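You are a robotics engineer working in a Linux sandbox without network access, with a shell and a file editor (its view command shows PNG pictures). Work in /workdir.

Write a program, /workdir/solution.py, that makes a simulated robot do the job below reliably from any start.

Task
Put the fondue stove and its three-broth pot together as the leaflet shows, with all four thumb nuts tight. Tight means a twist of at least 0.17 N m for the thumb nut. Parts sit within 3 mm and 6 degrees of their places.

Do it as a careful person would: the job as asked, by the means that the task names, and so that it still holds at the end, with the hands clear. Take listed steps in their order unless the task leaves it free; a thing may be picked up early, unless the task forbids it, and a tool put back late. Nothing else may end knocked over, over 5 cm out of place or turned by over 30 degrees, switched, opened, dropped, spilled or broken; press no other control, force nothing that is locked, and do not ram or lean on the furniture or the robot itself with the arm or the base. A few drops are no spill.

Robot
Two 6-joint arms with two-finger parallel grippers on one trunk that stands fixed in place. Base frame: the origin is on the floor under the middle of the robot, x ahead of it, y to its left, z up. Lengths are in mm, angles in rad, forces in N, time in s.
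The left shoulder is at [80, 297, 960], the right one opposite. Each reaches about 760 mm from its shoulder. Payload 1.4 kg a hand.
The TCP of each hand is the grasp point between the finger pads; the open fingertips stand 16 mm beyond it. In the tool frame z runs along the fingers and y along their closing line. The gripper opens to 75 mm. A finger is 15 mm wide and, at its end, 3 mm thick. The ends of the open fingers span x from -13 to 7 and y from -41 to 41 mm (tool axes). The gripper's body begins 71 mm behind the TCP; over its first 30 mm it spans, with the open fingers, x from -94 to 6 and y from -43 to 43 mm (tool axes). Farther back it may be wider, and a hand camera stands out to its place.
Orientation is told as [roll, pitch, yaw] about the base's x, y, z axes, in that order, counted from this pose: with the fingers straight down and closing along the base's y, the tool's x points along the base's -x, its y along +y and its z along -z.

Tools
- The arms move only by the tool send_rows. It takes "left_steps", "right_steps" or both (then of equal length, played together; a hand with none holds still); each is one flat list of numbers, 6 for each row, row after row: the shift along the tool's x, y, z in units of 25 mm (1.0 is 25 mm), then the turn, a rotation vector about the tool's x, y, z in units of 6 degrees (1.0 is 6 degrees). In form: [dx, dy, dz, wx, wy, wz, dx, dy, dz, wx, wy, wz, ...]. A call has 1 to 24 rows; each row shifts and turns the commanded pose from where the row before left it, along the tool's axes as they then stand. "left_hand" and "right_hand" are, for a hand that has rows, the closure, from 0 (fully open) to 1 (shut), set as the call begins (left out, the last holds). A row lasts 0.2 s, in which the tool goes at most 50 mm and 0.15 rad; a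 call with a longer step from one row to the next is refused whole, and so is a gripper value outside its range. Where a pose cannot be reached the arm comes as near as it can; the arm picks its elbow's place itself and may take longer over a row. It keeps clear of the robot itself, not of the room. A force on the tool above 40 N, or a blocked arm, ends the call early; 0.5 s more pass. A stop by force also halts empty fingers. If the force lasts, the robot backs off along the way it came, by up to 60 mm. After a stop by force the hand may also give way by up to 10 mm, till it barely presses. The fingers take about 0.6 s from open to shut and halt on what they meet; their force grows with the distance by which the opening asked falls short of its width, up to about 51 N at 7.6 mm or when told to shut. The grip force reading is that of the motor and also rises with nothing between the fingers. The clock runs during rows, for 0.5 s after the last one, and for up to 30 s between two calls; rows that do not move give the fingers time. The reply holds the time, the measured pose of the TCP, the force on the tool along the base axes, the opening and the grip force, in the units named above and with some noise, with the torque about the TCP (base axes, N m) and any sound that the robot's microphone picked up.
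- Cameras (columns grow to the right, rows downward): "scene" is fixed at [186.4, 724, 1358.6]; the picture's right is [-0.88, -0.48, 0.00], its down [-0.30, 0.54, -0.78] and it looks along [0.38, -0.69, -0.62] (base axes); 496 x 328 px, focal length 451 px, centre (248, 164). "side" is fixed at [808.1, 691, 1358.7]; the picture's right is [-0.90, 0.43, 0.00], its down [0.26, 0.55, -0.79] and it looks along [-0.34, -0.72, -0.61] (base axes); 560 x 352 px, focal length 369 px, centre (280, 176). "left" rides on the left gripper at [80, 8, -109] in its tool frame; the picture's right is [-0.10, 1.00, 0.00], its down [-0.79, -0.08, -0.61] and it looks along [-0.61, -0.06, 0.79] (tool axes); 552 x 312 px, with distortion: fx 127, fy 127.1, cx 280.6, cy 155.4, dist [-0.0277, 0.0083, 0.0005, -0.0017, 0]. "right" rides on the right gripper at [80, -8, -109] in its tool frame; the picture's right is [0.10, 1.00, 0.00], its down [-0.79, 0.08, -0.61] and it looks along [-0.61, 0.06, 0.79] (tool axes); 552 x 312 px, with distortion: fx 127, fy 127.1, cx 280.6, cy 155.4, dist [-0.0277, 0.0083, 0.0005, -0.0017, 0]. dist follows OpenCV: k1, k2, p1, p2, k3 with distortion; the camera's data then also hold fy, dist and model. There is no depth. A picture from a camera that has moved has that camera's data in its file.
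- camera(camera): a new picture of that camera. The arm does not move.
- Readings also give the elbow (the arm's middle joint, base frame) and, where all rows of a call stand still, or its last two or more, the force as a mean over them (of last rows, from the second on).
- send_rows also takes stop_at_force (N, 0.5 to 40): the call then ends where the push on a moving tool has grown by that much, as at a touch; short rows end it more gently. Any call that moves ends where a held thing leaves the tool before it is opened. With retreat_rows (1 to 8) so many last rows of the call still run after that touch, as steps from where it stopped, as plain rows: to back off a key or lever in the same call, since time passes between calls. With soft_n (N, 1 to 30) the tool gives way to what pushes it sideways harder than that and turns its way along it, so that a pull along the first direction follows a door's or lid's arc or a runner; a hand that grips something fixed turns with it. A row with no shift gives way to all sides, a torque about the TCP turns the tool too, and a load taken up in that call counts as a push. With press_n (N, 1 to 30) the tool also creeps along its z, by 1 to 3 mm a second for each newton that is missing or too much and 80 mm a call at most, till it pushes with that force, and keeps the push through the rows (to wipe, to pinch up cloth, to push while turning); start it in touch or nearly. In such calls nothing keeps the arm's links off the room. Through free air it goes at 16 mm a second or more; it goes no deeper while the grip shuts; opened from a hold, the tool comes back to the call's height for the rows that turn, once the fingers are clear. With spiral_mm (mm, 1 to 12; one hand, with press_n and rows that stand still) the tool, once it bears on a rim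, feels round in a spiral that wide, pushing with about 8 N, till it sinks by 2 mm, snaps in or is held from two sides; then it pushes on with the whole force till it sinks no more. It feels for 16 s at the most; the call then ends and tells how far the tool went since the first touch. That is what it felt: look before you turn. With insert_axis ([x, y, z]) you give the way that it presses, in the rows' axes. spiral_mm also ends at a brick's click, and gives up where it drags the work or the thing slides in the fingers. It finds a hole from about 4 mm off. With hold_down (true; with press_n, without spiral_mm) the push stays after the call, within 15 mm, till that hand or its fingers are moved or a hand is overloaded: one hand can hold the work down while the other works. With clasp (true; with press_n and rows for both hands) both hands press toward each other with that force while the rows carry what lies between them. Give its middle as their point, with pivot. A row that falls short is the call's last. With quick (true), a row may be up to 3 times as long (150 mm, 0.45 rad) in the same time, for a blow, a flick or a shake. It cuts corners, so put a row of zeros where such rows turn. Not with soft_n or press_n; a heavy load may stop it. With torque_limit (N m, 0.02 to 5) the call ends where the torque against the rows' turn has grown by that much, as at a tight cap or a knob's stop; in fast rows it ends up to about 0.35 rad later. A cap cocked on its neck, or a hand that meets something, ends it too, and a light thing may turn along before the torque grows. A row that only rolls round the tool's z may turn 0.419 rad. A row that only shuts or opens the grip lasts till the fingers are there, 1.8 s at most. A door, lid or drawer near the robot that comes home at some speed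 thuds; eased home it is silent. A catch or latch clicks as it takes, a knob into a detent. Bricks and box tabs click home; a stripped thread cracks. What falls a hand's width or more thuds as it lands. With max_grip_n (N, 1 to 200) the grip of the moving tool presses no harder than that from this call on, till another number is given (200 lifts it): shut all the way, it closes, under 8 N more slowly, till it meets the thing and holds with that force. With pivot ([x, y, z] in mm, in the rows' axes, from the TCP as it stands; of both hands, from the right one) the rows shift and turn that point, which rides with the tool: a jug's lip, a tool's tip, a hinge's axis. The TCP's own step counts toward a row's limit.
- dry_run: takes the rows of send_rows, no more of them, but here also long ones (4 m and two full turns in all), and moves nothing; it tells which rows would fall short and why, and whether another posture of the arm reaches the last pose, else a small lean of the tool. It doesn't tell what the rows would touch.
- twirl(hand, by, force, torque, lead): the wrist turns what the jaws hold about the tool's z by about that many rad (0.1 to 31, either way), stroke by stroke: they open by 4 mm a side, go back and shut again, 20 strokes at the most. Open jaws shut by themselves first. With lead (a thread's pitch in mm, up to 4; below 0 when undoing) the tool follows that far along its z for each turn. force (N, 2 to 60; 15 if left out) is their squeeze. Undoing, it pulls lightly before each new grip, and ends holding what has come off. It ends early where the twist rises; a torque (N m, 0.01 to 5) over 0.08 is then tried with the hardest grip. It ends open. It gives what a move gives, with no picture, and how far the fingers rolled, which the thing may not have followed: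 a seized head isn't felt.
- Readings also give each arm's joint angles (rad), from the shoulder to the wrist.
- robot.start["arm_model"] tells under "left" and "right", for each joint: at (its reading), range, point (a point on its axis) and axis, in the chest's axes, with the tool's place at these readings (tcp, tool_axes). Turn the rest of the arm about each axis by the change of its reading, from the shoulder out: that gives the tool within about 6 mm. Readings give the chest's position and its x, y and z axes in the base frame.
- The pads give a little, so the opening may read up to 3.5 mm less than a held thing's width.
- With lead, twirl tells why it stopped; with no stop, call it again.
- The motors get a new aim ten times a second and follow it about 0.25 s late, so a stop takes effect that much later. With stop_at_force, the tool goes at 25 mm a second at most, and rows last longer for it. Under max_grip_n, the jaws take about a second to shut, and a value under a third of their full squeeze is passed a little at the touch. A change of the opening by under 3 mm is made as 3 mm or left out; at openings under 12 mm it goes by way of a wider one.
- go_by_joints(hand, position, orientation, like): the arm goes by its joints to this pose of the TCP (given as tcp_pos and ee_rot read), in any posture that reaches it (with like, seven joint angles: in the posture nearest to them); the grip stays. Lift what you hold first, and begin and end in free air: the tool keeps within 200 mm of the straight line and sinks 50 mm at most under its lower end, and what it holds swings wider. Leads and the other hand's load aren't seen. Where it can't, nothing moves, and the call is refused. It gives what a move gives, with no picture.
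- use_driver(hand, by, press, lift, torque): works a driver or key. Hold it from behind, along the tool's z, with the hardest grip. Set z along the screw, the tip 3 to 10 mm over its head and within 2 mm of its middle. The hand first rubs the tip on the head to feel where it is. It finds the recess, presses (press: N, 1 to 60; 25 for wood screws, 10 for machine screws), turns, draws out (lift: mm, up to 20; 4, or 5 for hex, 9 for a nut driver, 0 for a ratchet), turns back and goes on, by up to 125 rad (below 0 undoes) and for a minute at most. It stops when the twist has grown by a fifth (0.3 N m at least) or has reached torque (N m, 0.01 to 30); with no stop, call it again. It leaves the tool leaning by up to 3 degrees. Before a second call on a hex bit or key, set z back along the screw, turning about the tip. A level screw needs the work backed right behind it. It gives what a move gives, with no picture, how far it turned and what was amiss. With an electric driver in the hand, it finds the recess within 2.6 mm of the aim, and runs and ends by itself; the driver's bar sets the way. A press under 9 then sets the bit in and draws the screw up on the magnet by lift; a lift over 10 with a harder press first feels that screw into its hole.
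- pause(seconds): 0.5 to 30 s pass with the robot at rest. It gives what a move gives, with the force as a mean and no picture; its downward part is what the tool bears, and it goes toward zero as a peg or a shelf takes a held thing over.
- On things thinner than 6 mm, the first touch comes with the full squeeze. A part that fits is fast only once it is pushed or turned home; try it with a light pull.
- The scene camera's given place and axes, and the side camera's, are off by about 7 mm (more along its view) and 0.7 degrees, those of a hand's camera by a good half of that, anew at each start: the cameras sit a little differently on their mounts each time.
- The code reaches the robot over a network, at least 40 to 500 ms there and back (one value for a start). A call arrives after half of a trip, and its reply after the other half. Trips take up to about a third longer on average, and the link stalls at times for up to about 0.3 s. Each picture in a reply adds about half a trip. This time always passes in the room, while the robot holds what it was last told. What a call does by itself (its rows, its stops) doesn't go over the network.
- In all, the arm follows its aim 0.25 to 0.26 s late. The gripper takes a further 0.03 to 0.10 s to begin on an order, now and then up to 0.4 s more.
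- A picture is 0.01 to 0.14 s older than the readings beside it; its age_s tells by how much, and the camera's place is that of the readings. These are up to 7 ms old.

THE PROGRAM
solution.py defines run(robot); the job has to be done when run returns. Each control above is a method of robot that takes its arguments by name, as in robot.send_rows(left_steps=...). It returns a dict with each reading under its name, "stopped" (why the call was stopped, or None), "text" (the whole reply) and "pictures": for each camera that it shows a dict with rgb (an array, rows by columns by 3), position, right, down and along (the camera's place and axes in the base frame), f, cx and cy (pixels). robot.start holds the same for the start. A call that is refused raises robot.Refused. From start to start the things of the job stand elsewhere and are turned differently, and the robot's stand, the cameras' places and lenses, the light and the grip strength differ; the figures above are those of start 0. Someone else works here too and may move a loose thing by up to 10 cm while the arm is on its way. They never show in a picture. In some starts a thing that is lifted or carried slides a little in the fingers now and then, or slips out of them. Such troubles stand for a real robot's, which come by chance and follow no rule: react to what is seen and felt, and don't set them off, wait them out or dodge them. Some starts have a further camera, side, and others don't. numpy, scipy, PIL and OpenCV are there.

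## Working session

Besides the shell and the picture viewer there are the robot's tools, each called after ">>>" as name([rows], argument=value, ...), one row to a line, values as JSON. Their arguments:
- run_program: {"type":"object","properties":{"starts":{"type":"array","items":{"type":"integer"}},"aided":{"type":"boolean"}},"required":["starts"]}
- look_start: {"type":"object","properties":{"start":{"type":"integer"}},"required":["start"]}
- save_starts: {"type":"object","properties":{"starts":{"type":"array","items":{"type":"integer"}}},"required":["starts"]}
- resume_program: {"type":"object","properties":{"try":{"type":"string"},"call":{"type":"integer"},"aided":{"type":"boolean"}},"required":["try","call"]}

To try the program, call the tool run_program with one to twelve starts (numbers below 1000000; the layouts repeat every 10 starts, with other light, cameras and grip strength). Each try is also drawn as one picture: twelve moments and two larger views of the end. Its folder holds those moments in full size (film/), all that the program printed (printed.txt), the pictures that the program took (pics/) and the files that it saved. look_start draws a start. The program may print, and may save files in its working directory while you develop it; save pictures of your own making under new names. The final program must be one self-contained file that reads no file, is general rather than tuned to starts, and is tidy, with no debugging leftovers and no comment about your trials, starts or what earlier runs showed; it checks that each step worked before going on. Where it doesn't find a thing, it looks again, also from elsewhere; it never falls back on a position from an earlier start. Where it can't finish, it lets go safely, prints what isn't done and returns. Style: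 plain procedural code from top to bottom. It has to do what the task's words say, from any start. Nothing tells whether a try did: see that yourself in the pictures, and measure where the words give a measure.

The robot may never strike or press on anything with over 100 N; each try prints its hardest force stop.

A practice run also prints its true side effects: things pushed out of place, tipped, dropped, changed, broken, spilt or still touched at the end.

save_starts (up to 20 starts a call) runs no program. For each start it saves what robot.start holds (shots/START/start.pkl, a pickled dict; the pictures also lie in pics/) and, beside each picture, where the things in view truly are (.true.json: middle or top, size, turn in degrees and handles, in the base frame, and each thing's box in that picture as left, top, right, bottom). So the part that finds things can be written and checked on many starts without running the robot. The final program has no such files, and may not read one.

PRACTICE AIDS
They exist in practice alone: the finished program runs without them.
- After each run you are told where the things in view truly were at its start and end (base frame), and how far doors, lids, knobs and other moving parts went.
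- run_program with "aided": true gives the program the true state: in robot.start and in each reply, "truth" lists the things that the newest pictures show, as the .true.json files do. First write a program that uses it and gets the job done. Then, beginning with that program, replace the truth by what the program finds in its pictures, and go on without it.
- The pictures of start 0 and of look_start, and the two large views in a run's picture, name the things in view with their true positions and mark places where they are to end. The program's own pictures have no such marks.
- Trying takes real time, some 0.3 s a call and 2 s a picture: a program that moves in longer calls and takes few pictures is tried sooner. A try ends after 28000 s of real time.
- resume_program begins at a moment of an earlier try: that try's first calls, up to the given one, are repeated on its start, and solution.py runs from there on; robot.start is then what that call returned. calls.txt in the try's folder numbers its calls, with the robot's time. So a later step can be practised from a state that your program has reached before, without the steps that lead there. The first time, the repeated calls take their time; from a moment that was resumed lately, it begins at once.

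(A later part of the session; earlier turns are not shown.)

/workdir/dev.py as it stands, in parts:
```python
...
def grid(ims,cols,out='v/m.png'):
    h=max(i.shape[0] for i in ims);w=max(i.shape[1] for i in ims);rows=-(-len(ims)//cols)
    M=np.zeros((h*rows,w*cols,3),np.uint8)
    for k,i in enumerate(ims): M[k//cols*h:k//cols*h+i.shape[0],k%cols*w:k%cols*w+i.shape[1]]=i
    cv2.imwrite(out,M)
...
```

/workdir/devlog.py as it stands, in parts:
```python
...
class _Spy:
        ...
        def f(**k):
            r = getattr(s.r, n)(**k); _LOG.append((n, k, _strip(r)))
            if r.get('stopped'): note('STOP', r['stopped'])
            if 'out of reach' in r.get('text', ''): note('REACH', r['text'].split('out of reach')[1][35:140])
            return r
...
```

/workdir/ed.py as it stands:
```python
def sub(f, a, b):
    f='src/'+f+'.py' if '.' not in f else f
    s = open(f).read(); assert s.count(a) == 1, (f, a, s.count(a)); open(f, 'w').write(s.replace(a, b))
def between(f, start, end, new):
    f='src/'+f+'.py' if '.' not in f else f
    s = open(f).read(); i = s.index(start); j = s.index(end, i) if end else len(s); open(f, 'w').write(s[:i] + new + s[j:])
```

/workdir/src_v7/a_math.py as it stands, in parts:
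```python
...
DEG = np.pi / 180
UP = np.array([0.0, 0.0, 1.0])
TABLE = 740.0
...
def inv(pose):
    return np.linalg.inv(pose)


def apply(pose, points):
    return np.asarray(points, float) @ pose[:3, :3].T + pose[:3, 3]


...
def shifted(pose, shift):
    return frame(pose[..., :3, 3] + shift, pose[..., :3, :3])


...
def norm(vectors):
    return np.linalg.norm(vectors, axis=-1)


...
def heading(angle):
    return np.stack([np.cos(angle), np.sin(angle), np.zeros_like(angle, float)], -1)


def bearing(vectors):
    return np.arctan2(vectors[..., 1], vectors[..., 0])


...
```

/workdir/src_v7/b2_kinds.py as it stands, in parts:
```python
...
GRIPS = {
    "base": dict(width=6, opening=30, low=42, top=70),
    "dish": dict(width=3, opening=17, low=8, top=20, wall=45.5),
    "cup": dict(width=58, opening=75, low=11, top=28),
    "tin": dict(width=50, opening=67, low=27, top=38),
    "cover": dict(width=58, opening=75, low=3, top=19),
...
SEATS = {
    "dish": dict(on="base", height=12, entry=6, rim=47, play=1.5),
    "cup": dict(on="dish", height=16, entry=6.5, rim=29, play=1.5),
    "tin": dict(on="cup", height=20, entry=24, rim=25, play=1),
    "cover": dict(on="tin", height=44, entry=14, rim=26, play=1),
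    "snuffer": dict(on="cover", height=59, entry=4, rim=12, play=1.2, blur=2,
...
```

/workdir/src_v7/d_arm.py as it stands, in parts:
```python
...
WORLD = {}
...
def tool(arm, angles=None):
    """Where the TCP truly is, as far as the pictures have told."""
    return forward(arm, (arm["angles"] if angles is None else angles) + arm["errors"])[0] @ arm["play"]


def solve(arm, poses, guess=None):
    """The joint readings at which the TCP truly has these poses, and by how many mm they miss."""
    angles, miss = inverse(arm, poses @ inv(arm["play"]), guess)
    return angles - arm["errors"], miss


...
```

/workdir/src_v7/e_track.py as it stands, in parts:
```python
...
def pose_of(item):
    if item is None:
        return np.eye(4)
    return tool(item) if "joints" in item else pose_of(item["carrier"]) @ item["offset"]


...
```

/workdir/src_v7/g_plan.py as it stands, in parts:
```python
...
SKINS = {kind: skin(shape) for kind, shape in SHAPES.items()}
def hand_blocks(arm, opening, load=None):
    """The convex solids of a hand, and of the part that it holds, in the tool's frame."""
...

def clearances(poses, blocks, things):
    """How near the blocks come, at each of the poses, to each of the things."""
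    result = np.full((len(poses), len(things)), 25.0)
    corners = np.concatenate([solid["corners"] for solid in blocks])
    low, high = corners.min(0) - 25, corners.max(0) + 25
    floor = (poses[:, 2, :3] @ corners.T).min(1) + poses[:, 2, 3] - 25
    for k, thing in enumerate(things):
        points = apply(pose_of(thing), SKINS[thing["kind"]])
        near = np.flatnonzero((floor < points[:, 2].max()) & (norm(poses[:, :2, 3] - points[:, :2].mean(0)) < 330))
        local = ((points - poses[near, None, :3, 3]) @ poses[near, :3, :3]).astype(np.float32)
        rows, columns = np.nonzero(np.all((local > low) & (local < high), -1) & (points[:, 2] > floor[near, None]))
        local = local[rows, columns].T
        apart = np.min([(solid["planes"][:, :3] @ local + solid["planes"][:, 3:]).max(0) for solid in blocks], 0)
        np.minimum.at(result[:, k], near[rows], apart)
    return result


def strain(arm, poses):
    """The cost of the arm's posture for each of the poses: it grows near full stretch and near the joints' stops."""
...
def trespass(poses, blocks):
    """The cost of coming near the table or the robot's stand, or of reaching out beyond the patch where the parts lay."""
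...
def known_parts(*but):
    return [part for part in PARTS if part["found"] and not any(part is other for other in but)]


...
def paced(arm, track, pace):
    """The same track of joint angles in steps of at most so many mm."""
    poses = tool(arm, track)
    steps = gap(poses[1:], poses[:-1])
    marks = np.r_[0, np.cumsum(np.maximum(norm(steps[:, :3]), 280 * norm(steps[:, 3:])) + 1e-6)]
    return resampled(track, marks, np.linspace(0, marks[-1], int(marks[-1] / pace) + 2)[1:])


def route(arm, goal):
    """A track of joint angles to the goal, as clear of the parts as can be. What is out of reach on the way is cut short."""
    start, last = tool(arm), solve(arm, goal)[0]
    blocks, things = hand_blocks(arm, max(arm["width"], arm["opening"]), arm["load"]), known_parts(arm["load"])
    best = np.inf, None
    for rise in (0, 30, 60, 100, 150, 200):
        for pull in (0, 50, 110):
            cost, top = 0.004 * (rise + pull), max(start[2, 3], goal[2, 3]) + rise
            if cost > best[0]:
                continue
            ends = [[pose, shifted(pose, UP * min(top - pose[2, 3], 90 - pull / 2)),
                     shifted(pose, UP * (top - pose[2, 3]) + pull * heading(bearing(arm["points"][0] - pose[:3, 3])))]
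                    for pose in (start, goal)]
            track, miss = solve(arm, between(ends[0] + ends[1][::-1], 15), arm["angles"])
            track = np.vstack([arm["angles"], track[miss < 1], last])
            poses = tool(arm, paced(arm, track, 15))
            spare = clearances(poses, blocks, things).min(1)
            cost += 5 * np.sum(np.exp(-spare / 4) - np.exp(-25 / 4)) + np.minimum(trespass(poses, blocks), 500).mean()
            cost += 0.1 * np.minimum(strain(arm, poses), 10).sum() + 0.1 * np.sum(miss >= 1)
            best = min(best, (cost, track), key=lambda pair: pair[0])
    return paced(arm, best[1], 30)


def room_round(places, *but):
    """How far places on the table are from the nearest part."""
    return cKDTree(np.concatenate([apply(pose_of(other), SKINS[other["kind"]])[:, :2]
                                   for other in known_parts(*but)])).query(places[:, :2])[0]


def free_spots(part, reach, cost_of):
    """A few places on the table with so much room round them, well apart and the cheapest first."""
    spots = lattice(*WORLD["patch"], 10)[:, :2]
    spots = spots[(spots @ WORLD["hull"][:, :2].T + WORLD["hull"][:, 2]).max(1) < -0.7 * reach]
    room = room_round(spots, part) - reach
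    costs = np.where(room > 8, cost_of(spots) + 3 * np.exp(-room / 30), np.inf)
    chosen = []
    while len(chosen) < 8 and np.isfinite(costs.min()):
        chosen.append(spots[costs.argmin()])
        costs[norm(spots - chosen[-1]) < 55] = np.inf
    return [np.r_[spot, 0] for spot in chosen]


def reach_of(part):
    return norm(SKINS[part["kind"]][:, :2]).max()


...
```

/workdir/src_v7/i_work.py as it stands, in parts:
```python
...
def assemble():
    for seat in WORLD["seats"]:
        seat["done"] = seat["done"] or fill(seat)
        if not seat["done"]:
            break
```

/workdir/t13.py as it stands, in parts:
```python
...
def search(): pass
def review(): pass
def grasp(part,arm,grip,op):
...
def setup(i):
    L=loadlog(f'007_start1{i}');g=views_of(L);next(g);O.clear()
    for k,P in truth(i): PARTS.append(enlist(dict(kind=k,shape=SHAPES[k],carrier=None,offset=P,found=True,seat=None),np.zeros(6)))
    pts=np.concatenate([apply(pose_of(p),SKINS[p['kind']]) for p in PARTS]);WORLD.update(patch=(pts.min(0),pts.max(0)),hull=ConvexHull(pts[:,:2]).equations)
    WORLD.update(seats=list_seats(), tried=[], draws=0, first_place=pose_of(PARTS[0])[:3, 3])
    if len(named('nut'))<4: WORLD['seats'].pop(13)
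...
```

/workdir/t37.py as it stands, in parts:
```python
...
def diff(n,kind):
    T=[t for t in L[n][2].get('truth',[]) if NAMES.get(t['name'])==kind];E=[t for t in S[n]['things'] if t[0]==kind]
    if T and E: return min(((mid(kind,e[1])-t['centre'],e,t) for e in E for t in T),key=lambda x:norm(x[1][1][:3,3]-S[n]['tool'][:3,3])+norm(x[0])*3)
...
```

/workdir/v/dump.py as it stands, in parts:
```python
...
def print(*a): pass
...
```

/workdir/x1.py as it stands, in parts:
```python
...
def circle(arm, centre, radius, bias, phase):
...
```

```bash
cd /workdir && cat src/a_math.py | head -30; cat dev.py; cat t32.py | head -30; cat src/e_track.py
```

```text
import cv2
import numpy as np
from scipy import ndimage
from scipy.spatial import ConvexHull, cKDTree
from scipy.spatial.transform import Rotation

# ---------------------------------------------------------------- frames

DEG = np.pi / 180
UP = np.array([0.0, 0.0, 1.0])
TABLE = 740.0
FINGERS_DOWN = np.diag([-1.0, 1.0, -1.0])


def check(condition, trouble):
    if not condition:
        raise RuntimeError(trouble)


def rot(vector):
    vector = np.array(vector, float)
    return Rotation.from_rotvec(vector.reshape(-1, 3)).as_matrix().reshape(vector.shape + (3,))


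def rotvec(matrix):
    return Rotation.from_matrix(matrix[..., :3, :3]).as_rotvec()


def frame(position=(0, 0, 0), axes=np.eye(3)):
    position = np.asarray(position, float)
import pickle,glob,json,sys,time,os
SRC=sorted(glob.glob('/workdir/src/*.py'))
for f in SRC: exec(compile(open(f).read(),f,'exec'))
np.set_printoptions(precision=2,suppress=True,linewidth=170)
NAMES={'steel drip dish':'dish','black burner cup':'cup','blue fuel tin':'tin','brass flame cover':'cover','snuffer lid':'snuffer','wooden leg':'leg','black support ring':'ring','red enamel pot':'pot','three-way divider':'divider','splash guard':'guard','thumb nut':'nut'}
BASES=[(551,-50),(601,0),(651,0),(651,-100),(601,-100),(601,-150),(501,-50),(601,-50),(601,-50),(501,-100)]
def truth(i):
    T=[('base',upright(*BASES[i%10],TABLE))]
    for f in sorted(glob.glob(f'shots/{i%10}/pics/*.true.json')+glob.glob(f'shots/{i%10+10}/pics/*.true.json')):
        for t in json.load(open(f))['things']:
            k=NAMES[t['name']];P=upright(*t['centre'][:2],TABLE,t['yaw']*DEG)
            if k=='divider': P=P@upright(0,-16.5,0,np.pi/2)
            if not any(kk==k and norm(PP[:3,3]-P[:3,3])<5 for kk,PP in T): T.append((k,P))
    return T
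def draw(view,things=None,s=2,flip=True):
    im=cv2.resize(np.clip(view['rgb'],0,255).astype(np.uint8)[...,::-1],None,fx=s,fy=s,interpolation=cv2.INTER_CUBIC)
    if things:
        e=expected_edges(view,things,range(len(things)))
        for p in e['pixel']: cv2.circle(im,tuple(int(round(x*16)) for x in (p+.5)*s-.5),10 if s<4 else 16,(0,255,0),-1,cv2.LINE_AA,4)
    return im[::-1,::-1].copy() if flip and view['focal'][0]<200 else im
def grid(ims,cols,out='v/m.png'):
    h=max(i.shape[0] for i in ims);w=max(i.shape[1] for i in ims);rows=-(-len(ims)//cols)
    M=np.zeros((h*rows,w*cols,3),np.uint8)
    for k,i in enumerate(ims): M[k//cols*h:k//cols*h+i.shape[0],k%cols*w:k%cols*w+i.shape[1]]=i
    cv2.imwrite(out,M)
def loadlog(run):
    L=pickle.load(open(f'runs/{run}/log.pkl','rb'))
    F={c:sorted(glob.glob(f'runs/{run}/pics/*_{c}.png'),key=lambda f:int(os.path.basename(f).split('_')[0])) for c in('left','right','scene','side')}
    for n,(name,k,r) in enumerate(L):
        for c,p in r.get('pictures',{}).items():
            p['file']=F[c].pop(0)
            if 'rgb' not in p: p['rgb']=cv2.imread(p['file'])[...,::-1]
    return L
class Replay:
    Refused=RuntimeError
    def __init__(s,L): s.L=L;s.start=L[0][2];s.n=0
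    def __getattr__(s,name):
        def f(**k):
            s.n+=1
            if s.n>=len(s.L) or s.L[s.n][0]!=name: raise SystemExit(f'replay ends at {s.n}')
            return s.L[s.n][2]
        return f
def views_of(L):
    """take the views of a log in turn"""
    R=Replay(L);connect(R);start_tracking(R.start);yield None
    for n in range(1,len(L)):
        if L[n][0]=='camera':
            R.n=n-1;v=take_view(L[n][1]['camera']);v['n']=n;yield v
        elif 'left_tcp_pos' in L[n][2]: take_readings(L[n][2])
def scatter(groups,xr,yr,title='',size=200):
    im=np.full((size,size,3),255,np.uint8);f=lambda x,y:(int((x-xr[0])/(xr[1]-xr[0])*size),int(size-(y-yr[0])/(yr[1]-yr[0])*size))
    cv2.line(im,f(xr[0],0),f(xr[1],0),(200,)*3);cv2.line(im,f(0,yr[0]),f(0,yr[1]),(200,)*3);cv2.rectangle(im,(0,0),(size-1,size-1),(0,0,0))
    for X,c in zip(groups,((0,0,255),(255,0,0),(0,160,0),(0,0,0))):
        for x,y in X: cv2.circle(im,f(x,y),1,c,-1)
    cv2.putText(im,title,(3,12),0,.4,(0,0,0));return im
exec(open('dev.py').read())
def note(*a): print(*a)
def load(f):
    w,a,c,p=pickle.load(open(f,'rb'));WORLD.update(w);ARMS.update(a);CAMERAS.update(c);PARTS[:]=p
def why(arm,poses,opening,things,own,rise,top=8):
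    s0=strain(arm,poses);s1=strain(arm,shifted(poses,UP*rise));ok=np.isfinite(s0)&np.isfinite(s1);idx=np.argwhere(ok);print('reachable',np.isfinite(s0).sum(),ok.sum())
    if not ok.any(): return
    b=hand_blocks(arm,opening);ap=np.min([clearances(shifted(poses[ok],UP*z),b,things) for z in(0,18,40)],0);sp=ap-[room_needed(t,own) for t in things];tr=trespass(poses[ok],b)
    for j in np.argsort(-sp.min(1)+100*np.isinf(tr))[:top]: print(idx[j],f'strain {s0[ok][j]:.1f} {s1[ok][j]:.1f} tres {tr[j]:.1f}',[(t['kind'],round(x,1)) for t,x in zip(things,sp[j]) if x<4])
if __name__=='__main__':
    for f in (15,70):
        load(f'runs/014_start28/state_{f}.pkl')
        print([(p['kind'],middle_of(p).round().tolist()) for p in PARTS]);print(ARMS['left']['errors']/DEG,WORLD['patch'])
    d=named('dish')[0];why(ARMS['left'],pose_of(d)@hooks_of(GRIPS['dish']),3,known_parts(),d,45)
    print([(k,P[:2,3]) for k,P in truth(8)])

# ---------------------------------------------------------------- where things are
# One Kalman filter holds the arms' errors, the cameras' mounts and the parts. Each camera and part
# has an offset from its carrier: the room (None), an arm or the stove's base.

PLAY = np.array([1.5, 1.5, 1.5, 0.3 * DEG, 0.3 * DEG, 0.3 * DEG])
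CAMERA_PLACE = np.array([80.1, 7.9, -109.3])  # of the left hand's camera, in the tool's frame
CAMERAS = {}
PARTS = []


def doubts(across, height, lean, yaw):
    return np.array([across, across, height, lean * DEG, lean * DEG, yaw * DEG])


def enlist(item, doubt):
    size = len(WORLD["cov"])
    item["slot"] = np.arange(size, size + len(doubt))
    WORLD["cov"] = np.pad(WORLD["cov"], (0, len(doubt)))
    WORLD["items"].append(item)
    loosen(item, doubt)
    return item


def loosen(item, doubt):
    WORLD["cov"][item["slot"], item["slot"]] += np.square(doubt)


def unsettle(part, doubt, about=None):
    """Adds to the doubt of a part's pose; it is told in the axes of about, or in upright ones at the part's middle."""
    about = frame(middle_of(part)) if about is None else about
    spread = inv(adjoint(pose_of(part))) @ adjoint(about) * doubt
    WORLD["cov"][np.ix_(part["slot"], part["slot"])] += spread @ spread.T


def reset(part, pose, doubt):
    """Forgets what was known of a part; it now rests in the room at about this pose."""
    part.update(carrier=None, offset=pose, found=True, missed=0)
    WORLD["cov"][part["slot"]] = WORLD["cov"][:, part["slot"]] = 0
    unsettle(part, doubt)


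def pose_of(item):
    if item is None:
        return np.eye(4)
    return tool(item) if "joints" in item else pose_of(item["carrier"]) @ item["offset"]


def middle_of(part):
    return apply(pose_of(part), part["shape"][0]["middle"])


def motion_of(item):
    """How the item moves with each of the filter's unknowns."""
    if item is None:
        return np.zeros((6, len(WORLD["cov"])))
    motion = motion_of(item.get("carrier"))
    if "joints" in item:
        _, points, axes = forward(item, item["angles"] + item["errors"])
        motion[:, item["slot"][:6]] = np.hstack([np.cross(points, axes), axes]).T
    if "slot" in item:
        motion[:, item["slot"][-6:]] += adjoint(pose_of(item))
    return motion


def correct(step):
    for item in WORLD["items"]:
        own = step[item["slot"]]
        key = "play" if "joints" in item else "offset"
        item[key] = item[key] @ frame(own[-6:-3], rot(own[-3:]))
        if "joints" in item:
            item["errors"] = item["errors"] + own[:6]


def age_play(arm, least=0.01):
    """What the pictures told of an arm's play holds only near where they were taken."""
    pose = forward(arm, arm["angles"])[0]
    kept = (1 - least) * np.exp(-(norm(gap(pose, arm["seen_at"]) * LEVER) / 300) ** 2)
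    arm["seen_at"] = pose
    arm["play"] = frame(kept * arm["play"][:3, 3], rot(kept * rotvec(arm["play"])))
    WORLD["cov"][arm["slot"][6:]] *= kept
    WORLD["cov"][:, arm["slot"][6:]] *= kept
    loosen(arm, np.r_[np.zeros(6), PLAY * np.sqrt(1 - kept ** 2)])


def hand_over(item, carrier):
    """From now on the item moves with this carrier."""
    pose = pose_of(item)
    change = np.eye(len(WORLD["cov"]))
    change[item["slot"]] += inv(adjoint(pose)) @ (motion_of(item["carrier"]) - motion_of(carrier))
    WORLD["cov"] = change @ WORLD["cov"] @ change.T
    item.update(carrier=carrier, offset=inv(pose_of(carrier)) @ pose)


def believe(item, pose, doubt, seen_from=None):
    """Takes in that the item is at a pose, or appears there to a camera, within a doubt in its own axes."""
    now = pose_of(item)
    step = inv(now) @ pose
    slopes = inv(adjoint(now)) @ (motion_of(item) - motion_of(seen_from))
    gain = WORLD["cov"] @ slopes.T @ inv(slopes @ WORLD["cov"] @ slopes.T + np.diag(np.square(doubt)))
    WORLD["cov"] -= gain @ slopes @ WORLD["cov"]
    correct(gain @ np.r_[step[:3, 3], rotvec(step)])


def start_tracking(start):
    WORLD.update(cov=np.zeros((0, 0)), items=[])
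    CAMERAS.clear()
    PARTS.clear()
    for arm in ARMS.values():
        arm["seen_at"] = tool(arm)
        enlist(arm, np.r_[np.full(6, 1.6 * DEG), PLAY])
    for name, arm in ARMS.items():
        pose = make_view(start["pictures"][name])["pose"]
        mount = frame(CAMERA_PLACE * [1, SIDES[name], 1], (inv(tool(arm)) @ pose)[:3, :3])
        camera = {"carrier": arm, "offset": mount, "mount": mount, "bias": gap(pose, tool(arm) @ mount)[:3]}
        CAMERAS[name] = enlist(camera, doubts(2.7, 5.5, 0.25, 0.25))


def fingers_of(arm):
    offsets = {side: frame((0, side * arm["width"] / 2, 0)) for side in (-1, 1)}
    return [{"kind": "finger", "carrier": arm, "shape": FINGERS[side], "offset": offset, "pose": tool(arm) @ offset}
            for side, offset in offsets.items()]


def blinds_of(arm, own):
    """Rough shapes of an arm that hide what lies behind them."""
    blinds = [{"shape": HAND, "pose": tool(arm)}]
    if own:
        return blinds
    blinds += [{"shape": FINGER_BLINDS[side], "pose": finger["pose"]} for side, finger in zip((-1, 1), fingers_of(arm))]
    joints = forward(arm, arm["angles"] + arm["errors"])[1]
    for start, end in zip(joints[:-1], joints[1:]):
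        axis = unit(end - start)
        side = unit(np.cross(axis, [0.3, 0.9, 0.1]))
        link = lathe([(0, -45), (52, -45), (52, norm(end - start) + 45), (0, norm(end - start) + 45)], ["blind"] * 3)
        blinds.append({"shape": [link], "pose": frame(start, np.column_stack([side, np.cross(axis, side), axis]))})
    return blinds


def take_view(name):
    """Takes a picture with a hand's camera. Its place, less a steady bias, is a fresh reading of the arm."""
    camera, arm = CAMERAS[name], ARMS[name]
    view = make_view(WORLD["robot"].camera(camera=name)["pictures"][name])
    hand = view["pose"] @ inv(camera["mount"])
    camera["bias"] += 0.12 * (gap(hand, forward(arm, arm["angles"])[0])[:3] - camera["bias"])
    view["angles"] = arm["angles"] = inverse(arm, shifted(hand, -camera["bias"]), arm["angles"])[0]
    age_play(arm)
    view.update(camera=camera, pose=pose_of(camera), fingers=fingers_of(arm),
                blinds=[blind for other in ARMS.values() for blind in blinds_of(other, other is arm)])
    return view


def move_view(view, pose):
    """Gives a view a better camera pose; what hides things from it goes along."""
    for blind in view["blinds"]:
        blind["pose"] = pose @ inv(view["pose"]) @ blind["pose"]
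    for finger in view["fingers"]:
        finger["pose"] = pose @ inv(view["camera"]["offset"]) @ finger["offset"]
    view["pose"] = pose


def scene_for(view):
    """The parts whose places are known, with their poses brought up to date, and the camera's own fingers."""
    parts = [part for part in PARTS if part["found"]]
    for part in parts:
        part["pose"] = pose_of(part)
    return parts + view["fingers"]


def evidence(edges, misses, weights):
    """The normal equations that a thing's edges give for its motion; a common shift or swelling counts little."""
    slopes = np.column_stack([edges["slope"], np.cross(edges["world"], edges["slope"]),
                              edges["normal"], edges["outward"], misses])
    sums = slopes.T @ (slopes * weights[:, None])
    bias = np.diag([0.12, 0.12, 0.25]) ** 2
    sums -= sums[:, 6:9] @ inv(sums[6:9, 6:9] + inv(bias)) @ sums[6:9]
    return sums[:6, :6], sums[:6, 9]


def digest(view, reaches=(5, 4, 3, 2, 2)):
    """Fits all that is known to the edges in a picture. Notes for each part how much of it showed as expected."""
    size = len(WORLD["cov"])
    total = np.zeros(size)
    for reach in reaches:
        things = scene_for(view)
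        edges = expected_edges(view, things, range(len(things)))
        misses, weights = match_edges(view, edges, reach)
        robust = weights / (1 + (misses / (0.25 * reach)) ** 2) / 0.8 ** 2
        matrix, vector, camera = np.zeros((size, size)), np.zeros(size), motion_of(view["camera"])
        for k, thing in enumerate(things):
            own = edges["thing"] == k
            worth = edges["worth"][own]
            thing["shown"] = worth.sum()
            thing["support"] = (worth * (weights[own] > 0.3 * worth) * (abs(misses[own]) < 1)).sum() / max(worth.sum(), 1e-9)
            if own.sum() > 5 and (reach > 2 or thing["support"] > 0.35):
                square, line = evidence({key: value[own] for key, value in edges.items()}, misses[own], robust[own])
                motion = motion_of(thing) - camera
                matrix += motion.T @ square @ motion
                vector += motion.T @ line
        cov = np.linalg.solve(np.eye(size) + WORLD["cov"] @ matrix, WORLD["cov"])
        step = cov @ (vector + matrix @ total) - total
        correct(step)
        total += step
        move_view(view, pose_of(view["camera"]))
    WORLD["cov"] = (cov + cov.T) / 2
```

```bash
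cd /workdir && python - <<'E'
exec(open('ed.py').read())
sub('a_math','from scipy import ndimage\n','from scipy import ndimage, sparse\n')
between('g_plan','def route(arm, goal):','def room_round(','''def hazards(arm, poses):
    """What it costs a hand to pass through each of the poses.

    A part is best carried low and over the bare table, where a fall would do it the least harm."""
    part = arm["load"]
    blocks = hand_blocks(arm, max(arm["width"], arm["opening"]), part)
    spare = clearances(poses, blocks, known_parts(part)).min(1)
    cost = 0.1 * np.minimum(strain(arm, poses), 10) + np.minimum(trespass(poses, blocks), 500) / 30
    if part:
        height = (poses[:, 2, :3] @ blocks[-1]["corners"].T).min(1) + poses[:, 2, 3] - TABLE
        room = room_round((poses @ part["offset"])[:, :3, 3], part) - reach_of(part)
        cost += 0.001 * np.maximum(height, 0) + 0.1 * np.exp(-np.maximum(room, 0) / 20)
        spare = 1.25 * np.minimum(spare, height) - 6.25
    return cost + 5 * (np.exp(-spare / 4) - np.exp(-25 / 4))


def low_way(arm, start, goal):
    """The cheapest chain of poses through a grid that spreads to both sides of the straight way, and up."""
    climb = (goal - start)[2, 3]
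    steps = int(round(climb / 20))
    line = np.concatenate([[start], between([start, shifted(goal, -climb * UP)], 20)])
    cells = np.stack(np.meshgrid(range(len(line)), range(-7, 8), range(min(steps, 0), max(steps, 0) + 7)), -1).reshape(-1, 3)
    aside = heading(bearing((goal - start)[:3, 3]) + 90 * DEG)
    poses = shifted(line[cells[:, 0]], 20 * (cells[:, 1:2] * aside + cells[:, 2:] * UP))
    cost, pairs = 0.03 + hazards(arm, poses), cKDTree(cells).query_pairs(1.8, output_type="ndarray").T
    graph = sparse.csr_matrix((norm(cells[pairs[0]] - cells[pairs[1]]) * cost[pairs].mean(0), tuple(pairs)), (len(cells),) * 2)
    first, last = (norm(cells - cell).argmin() for cell in ((0, 0, 0), (len(line) - 1, 0, steps)))
    onward, chain = sparse.csgraph.dijkstra(graph, False, last, True)[1], [first]
    while chain[-1] != last:
        chain.append(onward[chain[-1]])
    poses = np.concatenate([poses[chain[:-1]], [goal]])
    poses[1:-1, :3, 3] = (poses[:-2] + 2 * poses[1:-1] + poses[2:])[:, :3, 3] / 4
    return list(poses)


def high_way(arm, start, goal, rise, pull):
    """Up, over and down again; the high part is drawn toward the shoulder by pull."""
    top = max(start[2, 3], goal[2, 3]) + rise
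    ends = [[pose, shifted(pose, UP * min(top - pose[2, 3], 90 - pull / 2)),
             shifted(pose, UP * (top - pose[2, 3]) + pull * heading(bearing(arm["points"][0] - pose[:3, 3])))]
            for pose in (start, goal)]
    return ends[0] + ends[1][::-1]


def route(arm, goal):
    """A track of joint angles to the goal, as clear of the parts as can be. What is out of reach on the way is cut short."""
    start, last, best = tool(arm), solve(arm, goal)[0], (np.inf, None)
    ways = [(0, low_way(arm, start, goal))] if arm["load"] else []
    ways += [(0.004 * (rise + pull), high_way(arm, start, goal, rise, pull))
             for rise in (0, 30, 60, 100, 150, 200) for pull in (0, 50, 110)]
    for cost, way in ways:
        if cost < best[0]:
            track, miss = solve(arm, between(way, 15), arm["angles"])
            track = np.vstack([arm["angles"], track[miss < 1], last])
            cost += hazards(arm, tool(arm, paced(arm, track, 15))).sum() + 0.1 * np.sum(miss >= 1)
            best = min(best, (cost, track), key=lambda pair: pair[0])
    return paced(arm, best[1], 30)


''')
E
cat > t70.py <<'E'
# t70.py layout...: ideal carries, old vs new routes
exec(open('t13.py').read().split("if __name__")[0])
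import re
old=open('src_v7/g_plan.py').read();exec(old[old.index('def route('):old.index('def room_round(')].replace('def route','def route_old'))
R=[];IM=[]
def stats(arm,track):
    P=tool(arm,paced(arm,np.vstack([arm['angles'],track]),8));part=arm['load'];b=hand_blocks(arm,arm['width'],part)
    sp=clearances(P,b,known_parts(part)).min(1);h=(P[:,2,:3]@b[-1]['corners'].T).min(1)+P[:,2,3]-TABLE;F=(P@part['offset'])[:,:3,3]
    return dict(F=F,h=h,sp=sp.min(),over=(room_round(F,part)<reach_of(part)).mean(),n=len(track),st=strain(arm,P).max())
def pick(plan):
    arm,part=plan['arm'],plan['part'];arm['load_']=part
    arm['angles']=solve(arm,shifted(pose_of(part)@plan['grip'],35*UP))[0];keep=dict(part);arm['width']=GRIPS[part['kind']]['width'];arm['opening']=0
    arm['load']=part;part.update(carrier=arm,offset=inv(plan['grip']))
    up=30 if plan['move']=='park' else SEATS[part['kind']]['entry']+18
    goal=shifted(plan['goal']@plan['grip'],UP*up)
    t0=time.time();b=stats(arm,route(arm,goal));t=time.time()-t0;a=stats(arm,route_old(arm,goal))
    R.append((part['kind'],a,b,t))
    im=np.full((300,330,3),255,np.uint8);f=lambda p:(int(165-p[1]*.35),int(330-p[0]*.35))
    for o in known_parts(part):
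        for p in apply(pose_of(o),SKINS[o['kind']])[::3]: cv2.circle(im,f(p),0,(150,150,150))
    for s,c in((a,(255,0,0)),(b,(0,0,255))):
        cv2.polylines(im,[np.array([f(p) for p in s['F']])],False,c);d=np.r_[0,np.cumsum(norm(np.diff(s['F'][:,:2],axis=0)))]
        cv2.polylines(im,[np.c_[5+d*.5,298-s['h']*.35].astype(int)],False,c)
    cv2.putText(im,part['kind'],(3,12),0,.4,(0,0,0));cv2.rectangle(im,(0,0),(329,299),(0,0,0));IM.append(im)
    part.update(keep);arm['load']=None
for i in map(int,sys.argv[1:]):
    R.clear();IM.clear();setup(i);_p=print;print=print_;assemble();print=_p
    print(i,' | '.join(f"{k[:3]} h{a['h'].mean():.0f}>{b['h'].mean():.0f} sp{a['sp']:.0f}>{b['sp']:.0f} o{a['over']*100:.0f}>{b['over']*100:.0f} n{a['n']}>{b['n']}" for k,a,b,t in R),f"t {max(r[3] for r in R):.1f}",flush=True)
    grid(IM,5)
E
export OMP_NUM_THREADS=1 OPENBLAS_NUM_THREADS=1; time python t70.py 7
```

```text
replay ends at 1

real	0m10.535s
user	0m10.217s
sys	0m0.256s
```

View /workdir/v/m.png

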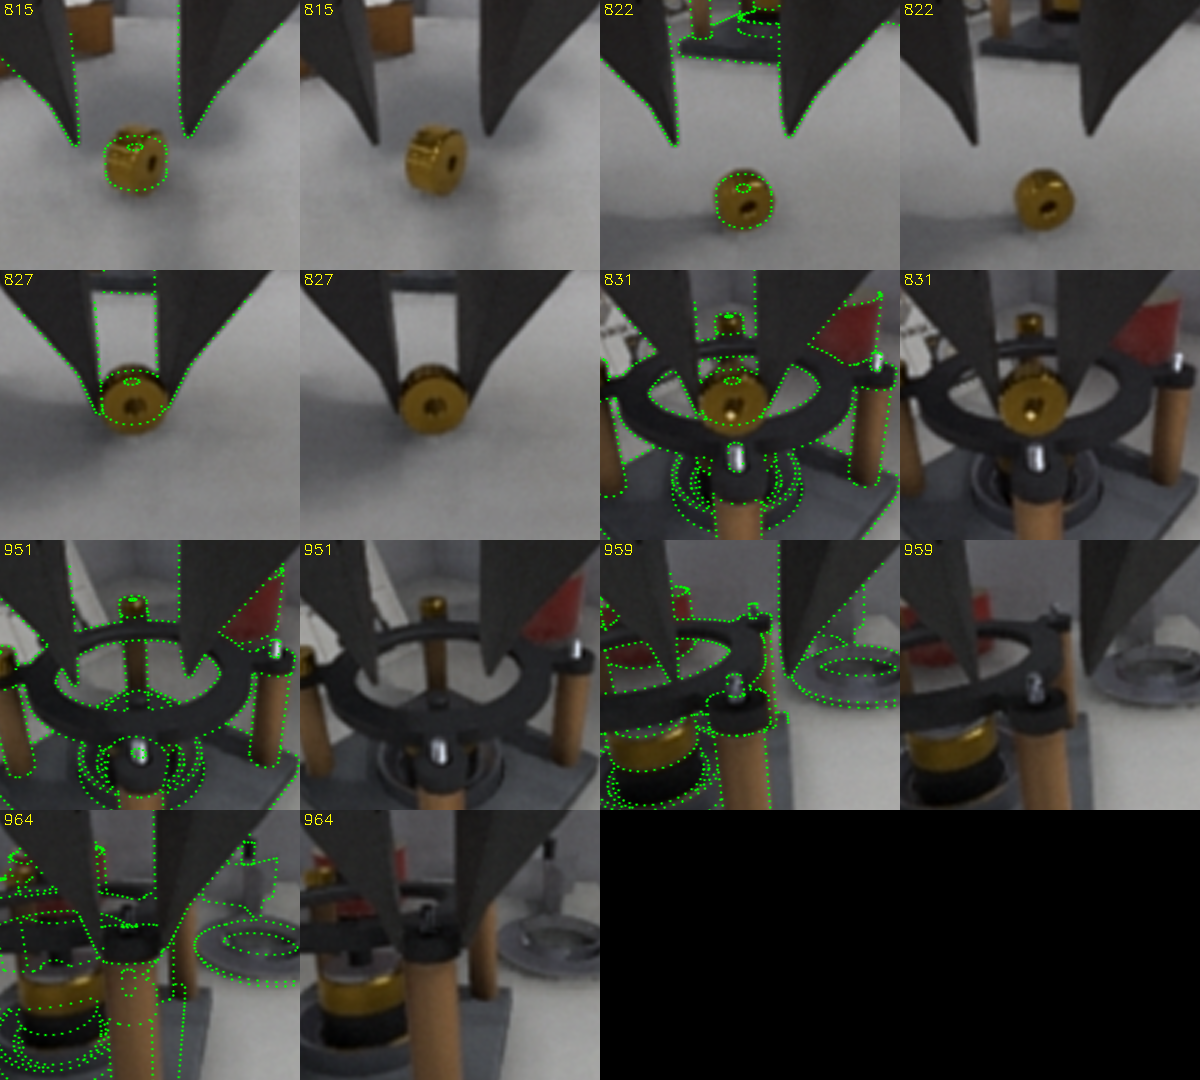

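```bash
cd /workdir && sed -i 's/^def review(): pass/def review(): pass\ndef true_up(seat): pass/' t13.py && export OMP_NUM_THREADS=1 OPENBLAS_NUM_THREADS=1; time python t70.py 7
```

```text
7 dis h179>85 sp1>1 o76>69 n27>18 | cup h117>68 sp14>14 o55>77 n18>10 | tin h84>65 sp18>15 o55>60 n9>7 | cov h115>69 sp15>15 o55>72 n13>7 | snu h102>55 sp16>14 o47>45 n14>11 | leg h126>62 sp18>9 o20>20 n15>13 | leg h149>90 sp18>15 o31>31 n22>14 | leg h129>51 sp18>10 o21>7 n21>20 | leg h153>53 sp18>14 o19>8 n22>20 | rin h144>125 sp18>18 o100>88 n17>12 | nut h124>69 sp14>13 o10>12 n14>11 | nut h151>79 sp14>14 o51>35 n20>18 | nut h125>65 sp16>15 o9>11 n15>13 | pot h139>114 sp16>16 o71>62 n20>13 | div h213>96 sp19>18 o70>31 n28>23 | gua h193>173 sp1>1 o46>56 n15>13 t 4.3
real	0m34.975s
user	0m27.734s
sys	0m6.843s
```

View /workdir/v/m.png

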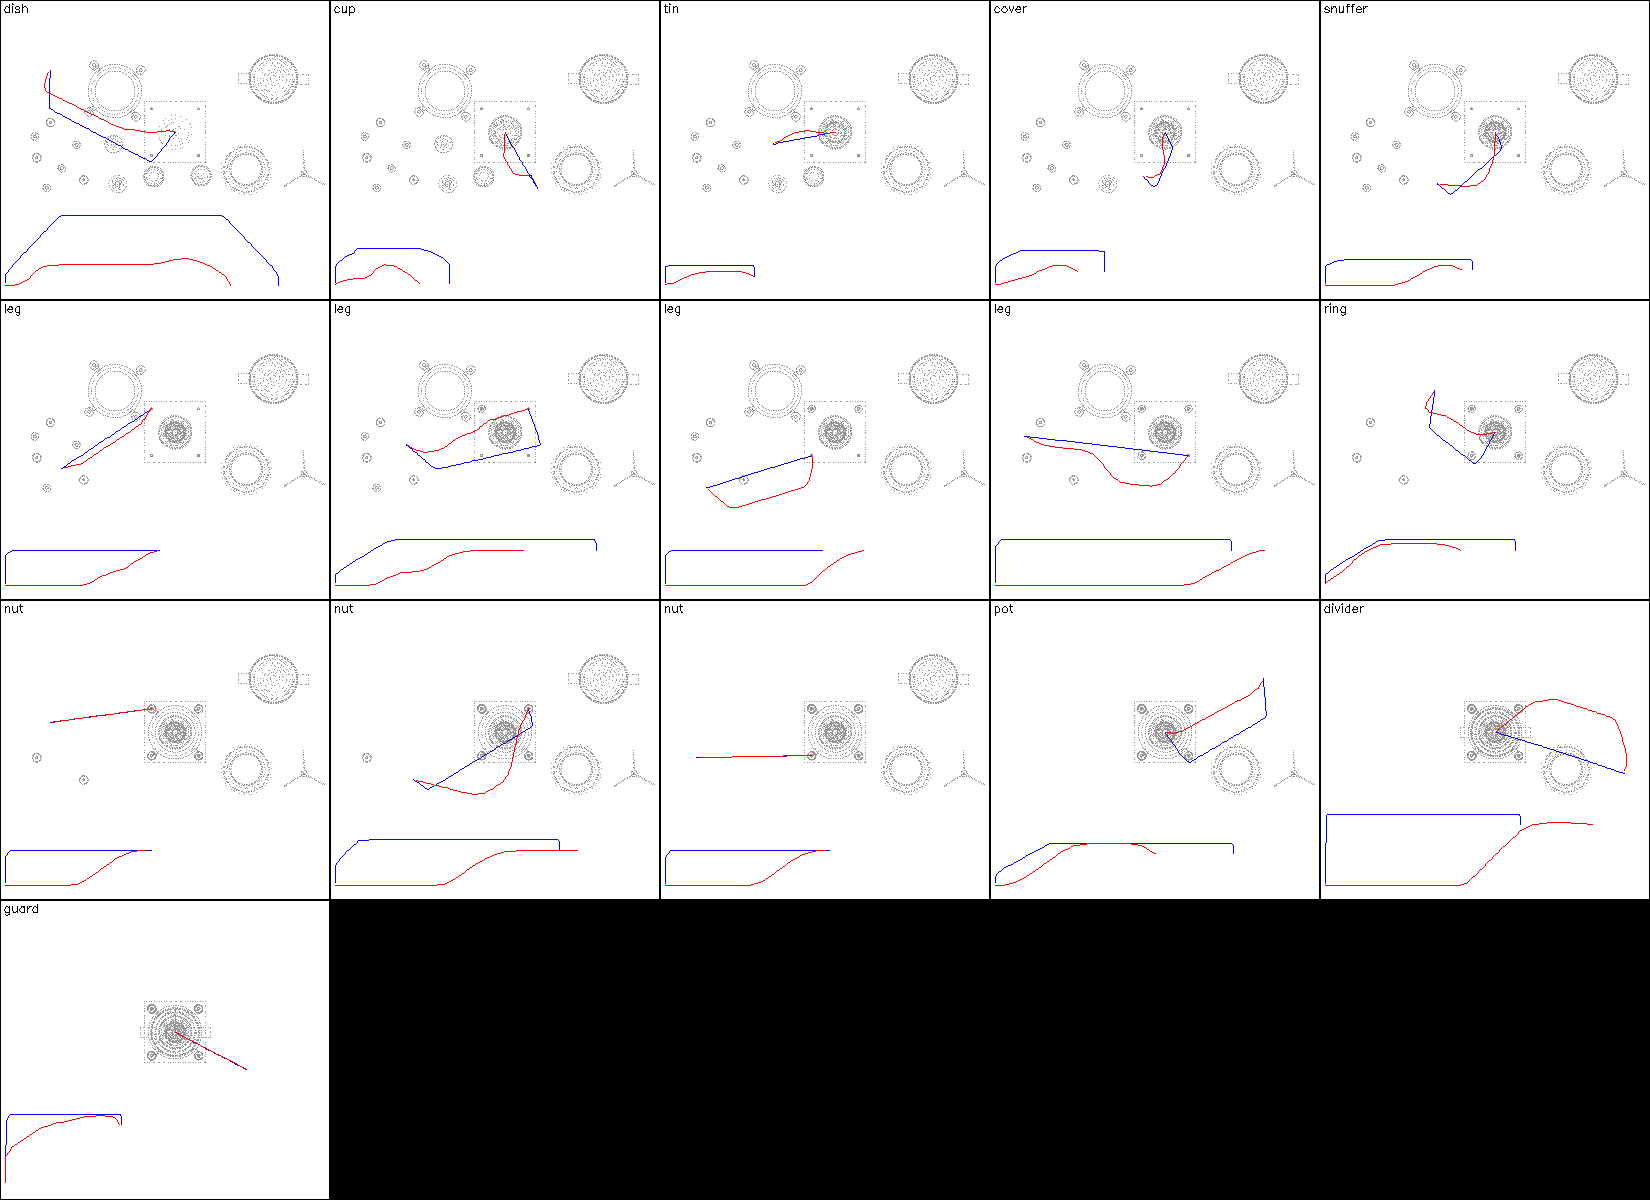

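```bash
cd /workdir && grep -n "^HAND\|^FINGER" -A3 src/b1_shapes.py | cut -c1-220; python - <<'E'
exec(open('ed.py').read())
sub('g_plan','''def clearances(poses, blocks, things):
    """How near the blocks come, at each of the poses, to each of the things."""
    result = np.full((len(poses), len(things)), 25.0)''','''def clearances(poses, blocks, things, far=25.0):
    """How near the blocks come, at each of the poses, to each of the things; far at the most."""
    result = np.full((len(poses), len(things)), far)''')
sub('g_plan','corners.min(0) - 25, corners.max(0) + 25','corners.min(0) - far, corners.max(0) + far')
sub('g_plan','+ poses[:, 2, 3] - 25\n','+ poses[:, 2, 3] - far\n')
between('g_plan','def hazards(arm, poses):','def low_way(','''def hazards(arm, poses):
    """What it costs a hand to pass through each of the poses.

    A part is best carried low, over the bare table and away from its edges, where a fall does the least harm."""
    part, margin = arm["load"], 6.5 if arm["load"] else 4
    blocks = hand_blocks(arm, max(arm["width"], arm["opening"]), part)
    spare = clearances(poses, blocks, known_parts(part), 6.25 * margin).min(1)
    cost = 0.1 * np.minimum(strain(arm, poses), 10) + np.minimum(trespass(poses, blocks), 500) / 30
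    if part:
        places = (poses @ part["offset"])[:, :3, 3]
        height = (poses[:, 2, :3] @ blocks[-1]["corners"].T).min(1) + poses[:, 2, 3] - TABLE
        cost += 0.0012 * np.maximum(height, 0) + 0.004 * np.maximum(outside(places) + reach_of(part), 0)
        cost += 0.12 * np.exp(-np.maximum(room_round(places, part) - reach_of(part), 0) / 20)
        spare = np.minimum(spare, 1.2 * height)
    return cost + 5 * (np.exp(-spare / margin) - np.exp(-6.25))


''')
sub('g_plan','''def free_spots(part''','''def outside(places):
    """How far places lie outside the patch where the parts lay; nothing is known of what stands there."""
    return (places[:, :2] @ WORLD["hull"][:, :2].T + WORLD["hull"][:, 2]).max(1)


def free_spots(part''')
sub('g_plan','spots[(spots @ WORLD["hull"][:, :2].T + WORLD["hull"][:, 2]).max(1) < -0.7 * reach]','spots[outside(spots) < -0.7 * reach]')
sub('g_plan','ways = [(0, low_way(arm, start, goal))] if','ways = [(0, low_way(arm, start, shifted(goal, 12 * UP)) + [goal])] if')
E
export OMP_NUM_THREADS=1 OPENBLAS_NUM_THREADS=1; (python t70.py 0 1 2 3 4 > v/a.txt &  python t70.py 5 6 8 9 7 > v/b.txt; wait); cat v/a.txt v/b.txt | sed 's/ o[0-9]*>[0-9]* n[0-9]*>[0-9]*//g'
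```

```text
32:FINGER_TIP = [(7, 0, 16), (7, 2.3, 16), (-4, 0, 16), (-4, 2, 16), (-16, 0, 3.6), (-16, 2, 3.6)]
33:FINGER_WAIST = [(7, 0, -10.7), (7, 7.2, -10.7), (-25.3, 0, -10.7), (-25.3, 3, -10.7)]
34:FINGER_ROOT = [(7, 0, -48), (7, 22.7, -48), (-49, 0, -48), (-49, 10, -48)]
35:FINGER_MOUNT = [(x, y, z) for x in (9, -90) for y in (-2, 28) for z in (-46, -75)]
36:FINGER_HULL = FINGER_MOUNT + [(x, y, 22) for x in (12, -12) for y in (-5, 9)]
37:FINGERS = {side: mirrored(FINGER_TIP + FINGER_WAIST, side, "finger") + mirrored(FINGER_WAIST + FINGER_ROOT, side, "finger")
38-           + mirrored(FINGER_MOUNT, side, "blind") for side in (-1, 1)}
39:FINGER_BLINDS = {side: mirrored(FINGER_HULL, side, "blind") for side in (-1, 1)}
40:HAND = [slab((-43, 0, -80), (53, 50, 23), "blind"), slab((-43, 0, -150), (34, 34, 50), "blind")]
41:HAND_CAMERA = {side: [block(apply(frame((86.7, 8 * side, -117.7), rot((0, -0.66, 0))), slab((0, 0, 0), (15, 15, 15), "blind")["corners"]),
42-                            "blind"), slab((40, 5 * side, -118), (50, 12, 9), "blind")] for side in (-1, 1)}
0 dis h153>97 sp8>8 | cup h120>94 sp14>14 | tin h108>76 sp18>18 | cov h122>102 sp16>16 | snu h124>73 sp17>17 | leg h122>82 sp18>18 | leg h128>68 sp18>18 | leg h123>84 sp18>18 | leg h128>61 sp18>18 | rin h145>129 sp18>18 | nut h124>71 sp14>14 | nut h147>131 sp14>14 | nut h111>103 sp15>15 | pot h135>123 sp15>15 | div h191>117 sp19>19 | gua h198>148 sp1>1 t 4.5
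1 dis h117>97 sp6>6 | cup h118>76 sp14>14 | tin h84>65 sp18>18 | cov h146>61 sp15>15 | snu h102>95 sp18>18 | leg h122>96 sp18>18 | leg h123>111 sp18>18 | leg h125>71 sp18>18 | leg h153>60 sp18>18 | rin h145>128 sp18>18 | nut h123>85 sp14>14 | nut h35>35 sp25>25 | nut h124>77 sp14>14 | nut h124>80 sp17>17 | pot h138>123 sp15>15 | div h191>108 sp19>19 | gua h193>180 sp1>1 t 2.7
2 dis h117>88 sp-1>-1 | cup h86>81 sp10>10 | tin h85>73 sp18>18 | cov h58>49 sp22>18 | cov h96>80 sp16>16 | snu h123>82 sp18>18 | leg h125>83 sp18>18 | leg h126>69 sp18>18 | leg h118>97 sp18>18 | leg h152>58 sp18>18 | rin h145>127 sp18>18 | nut h126>81 sp25>25 | nut h165>143 sp17>17 | nut h124>85 sp25>25 | nut h143>143 sp18>18 | nut h129>62 sp15>15 | pot h138>113 sp15>15 | div h182>149 sp19>19 | gua h199>182 sp1>1 t 4.7
3 tin h62>53 sp25>25 | dis h117>81 sp24>20 | dis h136>52 sp16>14 | cup h86>74 sp14>14 | tin h136>71 sp12>12 | cov h143>65 sp15>15 | snu h127>53 sp17>17 | leg h126>68 sp18>18 | leg h151>67 sp18>18 | leg h126>68 sp18>18 | leg h127>56 sp18>18 | rin h122>125 sp18>18 | nut h121>122 sp14>14 | nut h125>94 sp14>14 | nut h127>69 sp14>14 | pot h139>123 sp16>16 | div h204>162 sp19>19 | gua h189>179 sp1>1 t 3.6
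4 dis h61>55 sp18>18 | dis h148>110 sp8>8 | cup h85>75 sp14>14 | tin h86>76 sp18>18 | cov h143>74 sp15>15 | snu h35>35 sp20>25 | snu h122>60 sp19>19 | leg h122>104 sp18>18 | leg h126>93 sp18>18 | leg h128>60 sp18>18 | leg h129>59 sp18>18 | rin h123>125 sp14>18 | nut h125>100 sp14>14 | nut h149>115 sp14>14 | nut h129>62 sp14>14 | pot h138>121 sp15>15 | div h202>169 sp19>19 | gua h192>155 sp1>1 t 12.1
5 dis h116>87 sp25>22 | dis h109>52 sp15>17 | cup h111>69 sp14>14 | tin h88>59 sp18>18 | cov h116>85 sp15>15 | snu h127>53 sp18>18 | leg h126>72 sp18>18 | leg h129>74 sp18>18 | leg h126>75 sp18>18 | leg h126>58 sp18>18 | rin h146>121 sp18>18 | nut h125>86 sp14>14 | nut h124>126 sp14>14 | nut h128>65 sp14>14 | pot h139>118 sp15>15 | div h214>121 sp19>19 | gua h189>176 sp1>1 t 5.0
6 dis h148>89 sp18>18 | cup h111>76 sp14>14 | tin h88>79 sp18>18 | cov h123>84 sp15>15 | snu h125>59 sp18>18 | leg h121>99 sp18>18 | leg h128>74 sp18>18 | leg h121>97 sp18>18 | leg h125>70 sp18>18 | rin h143>130 sp18>18 | nut h124>81 sp14>14 | nut h130>94 sp14>14 | nut h130>57 sp18>18 | pot h143>138 sp15>15 | div h194>103 sp19>19 | gua h210>179 sp1>1 t 9.1
8 leg h117>65 sp15>12 | dis h177>90 sp1>1 | cup h109>90 sp14>14 | tin h85>84 sp12>11 | cov h101>101 sp16>16 | snu h106>62 sp18>18 | leg h122>78 sp18>18 | leg h126>74 sp18>18 | leg h124>77 sp18>18 | leg h128>63 sp18>18 | rin h145>127 sp18>18 | nut h118>96 sp14>14 | nut h125>110 sp14>14 | nut h124>74 sp16>16 | pot h138>122 sp16>16 | div h209>124 sp19>19 | gua h192>179 sp1>1 t 4.9
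9 dis h88>60 sp8>8 | cup h126>58 sp14>14 | tin h84>66 sp18>18 | cov h100>72 sp16>16 | snu h123>58 sp18>18 | leg h126>74 sp18>18 | leg h130>63 sp18>18 | leg h127>65 sp18>18 | leg h128>67 sp18>18 | rin h142>130 sp18>18 | nut h122>114 sp14>14 | nut h124>109 sp15>15 | nut h130>55 sp16>16 | pot h140>105 sp16>16 | div h192>111 sp19>19 | gua h207>188 sp1>1 t 7.4
7 dis h179>99 sp1>1 | cup h117>77 sp14>14 | tin h84>80 sp18>18 | cov h115>84 sp15>15 | snu h102>62 sp16>18 | leg h126>84 sp18>18 | leg h149>100 sp18>18 | leg h129>56 sp18>18 | leg h153>58 sp18>18 | rin h144>126 sp18>18 | nut h124>79 sp14>14 | nut h151>93 sp14>14 | nut h125>75 sp16>16 | pot h139>115 sp16>16 | div h213>116 sp19>19 | gua h193>179 sp1>1 t 6.4
```

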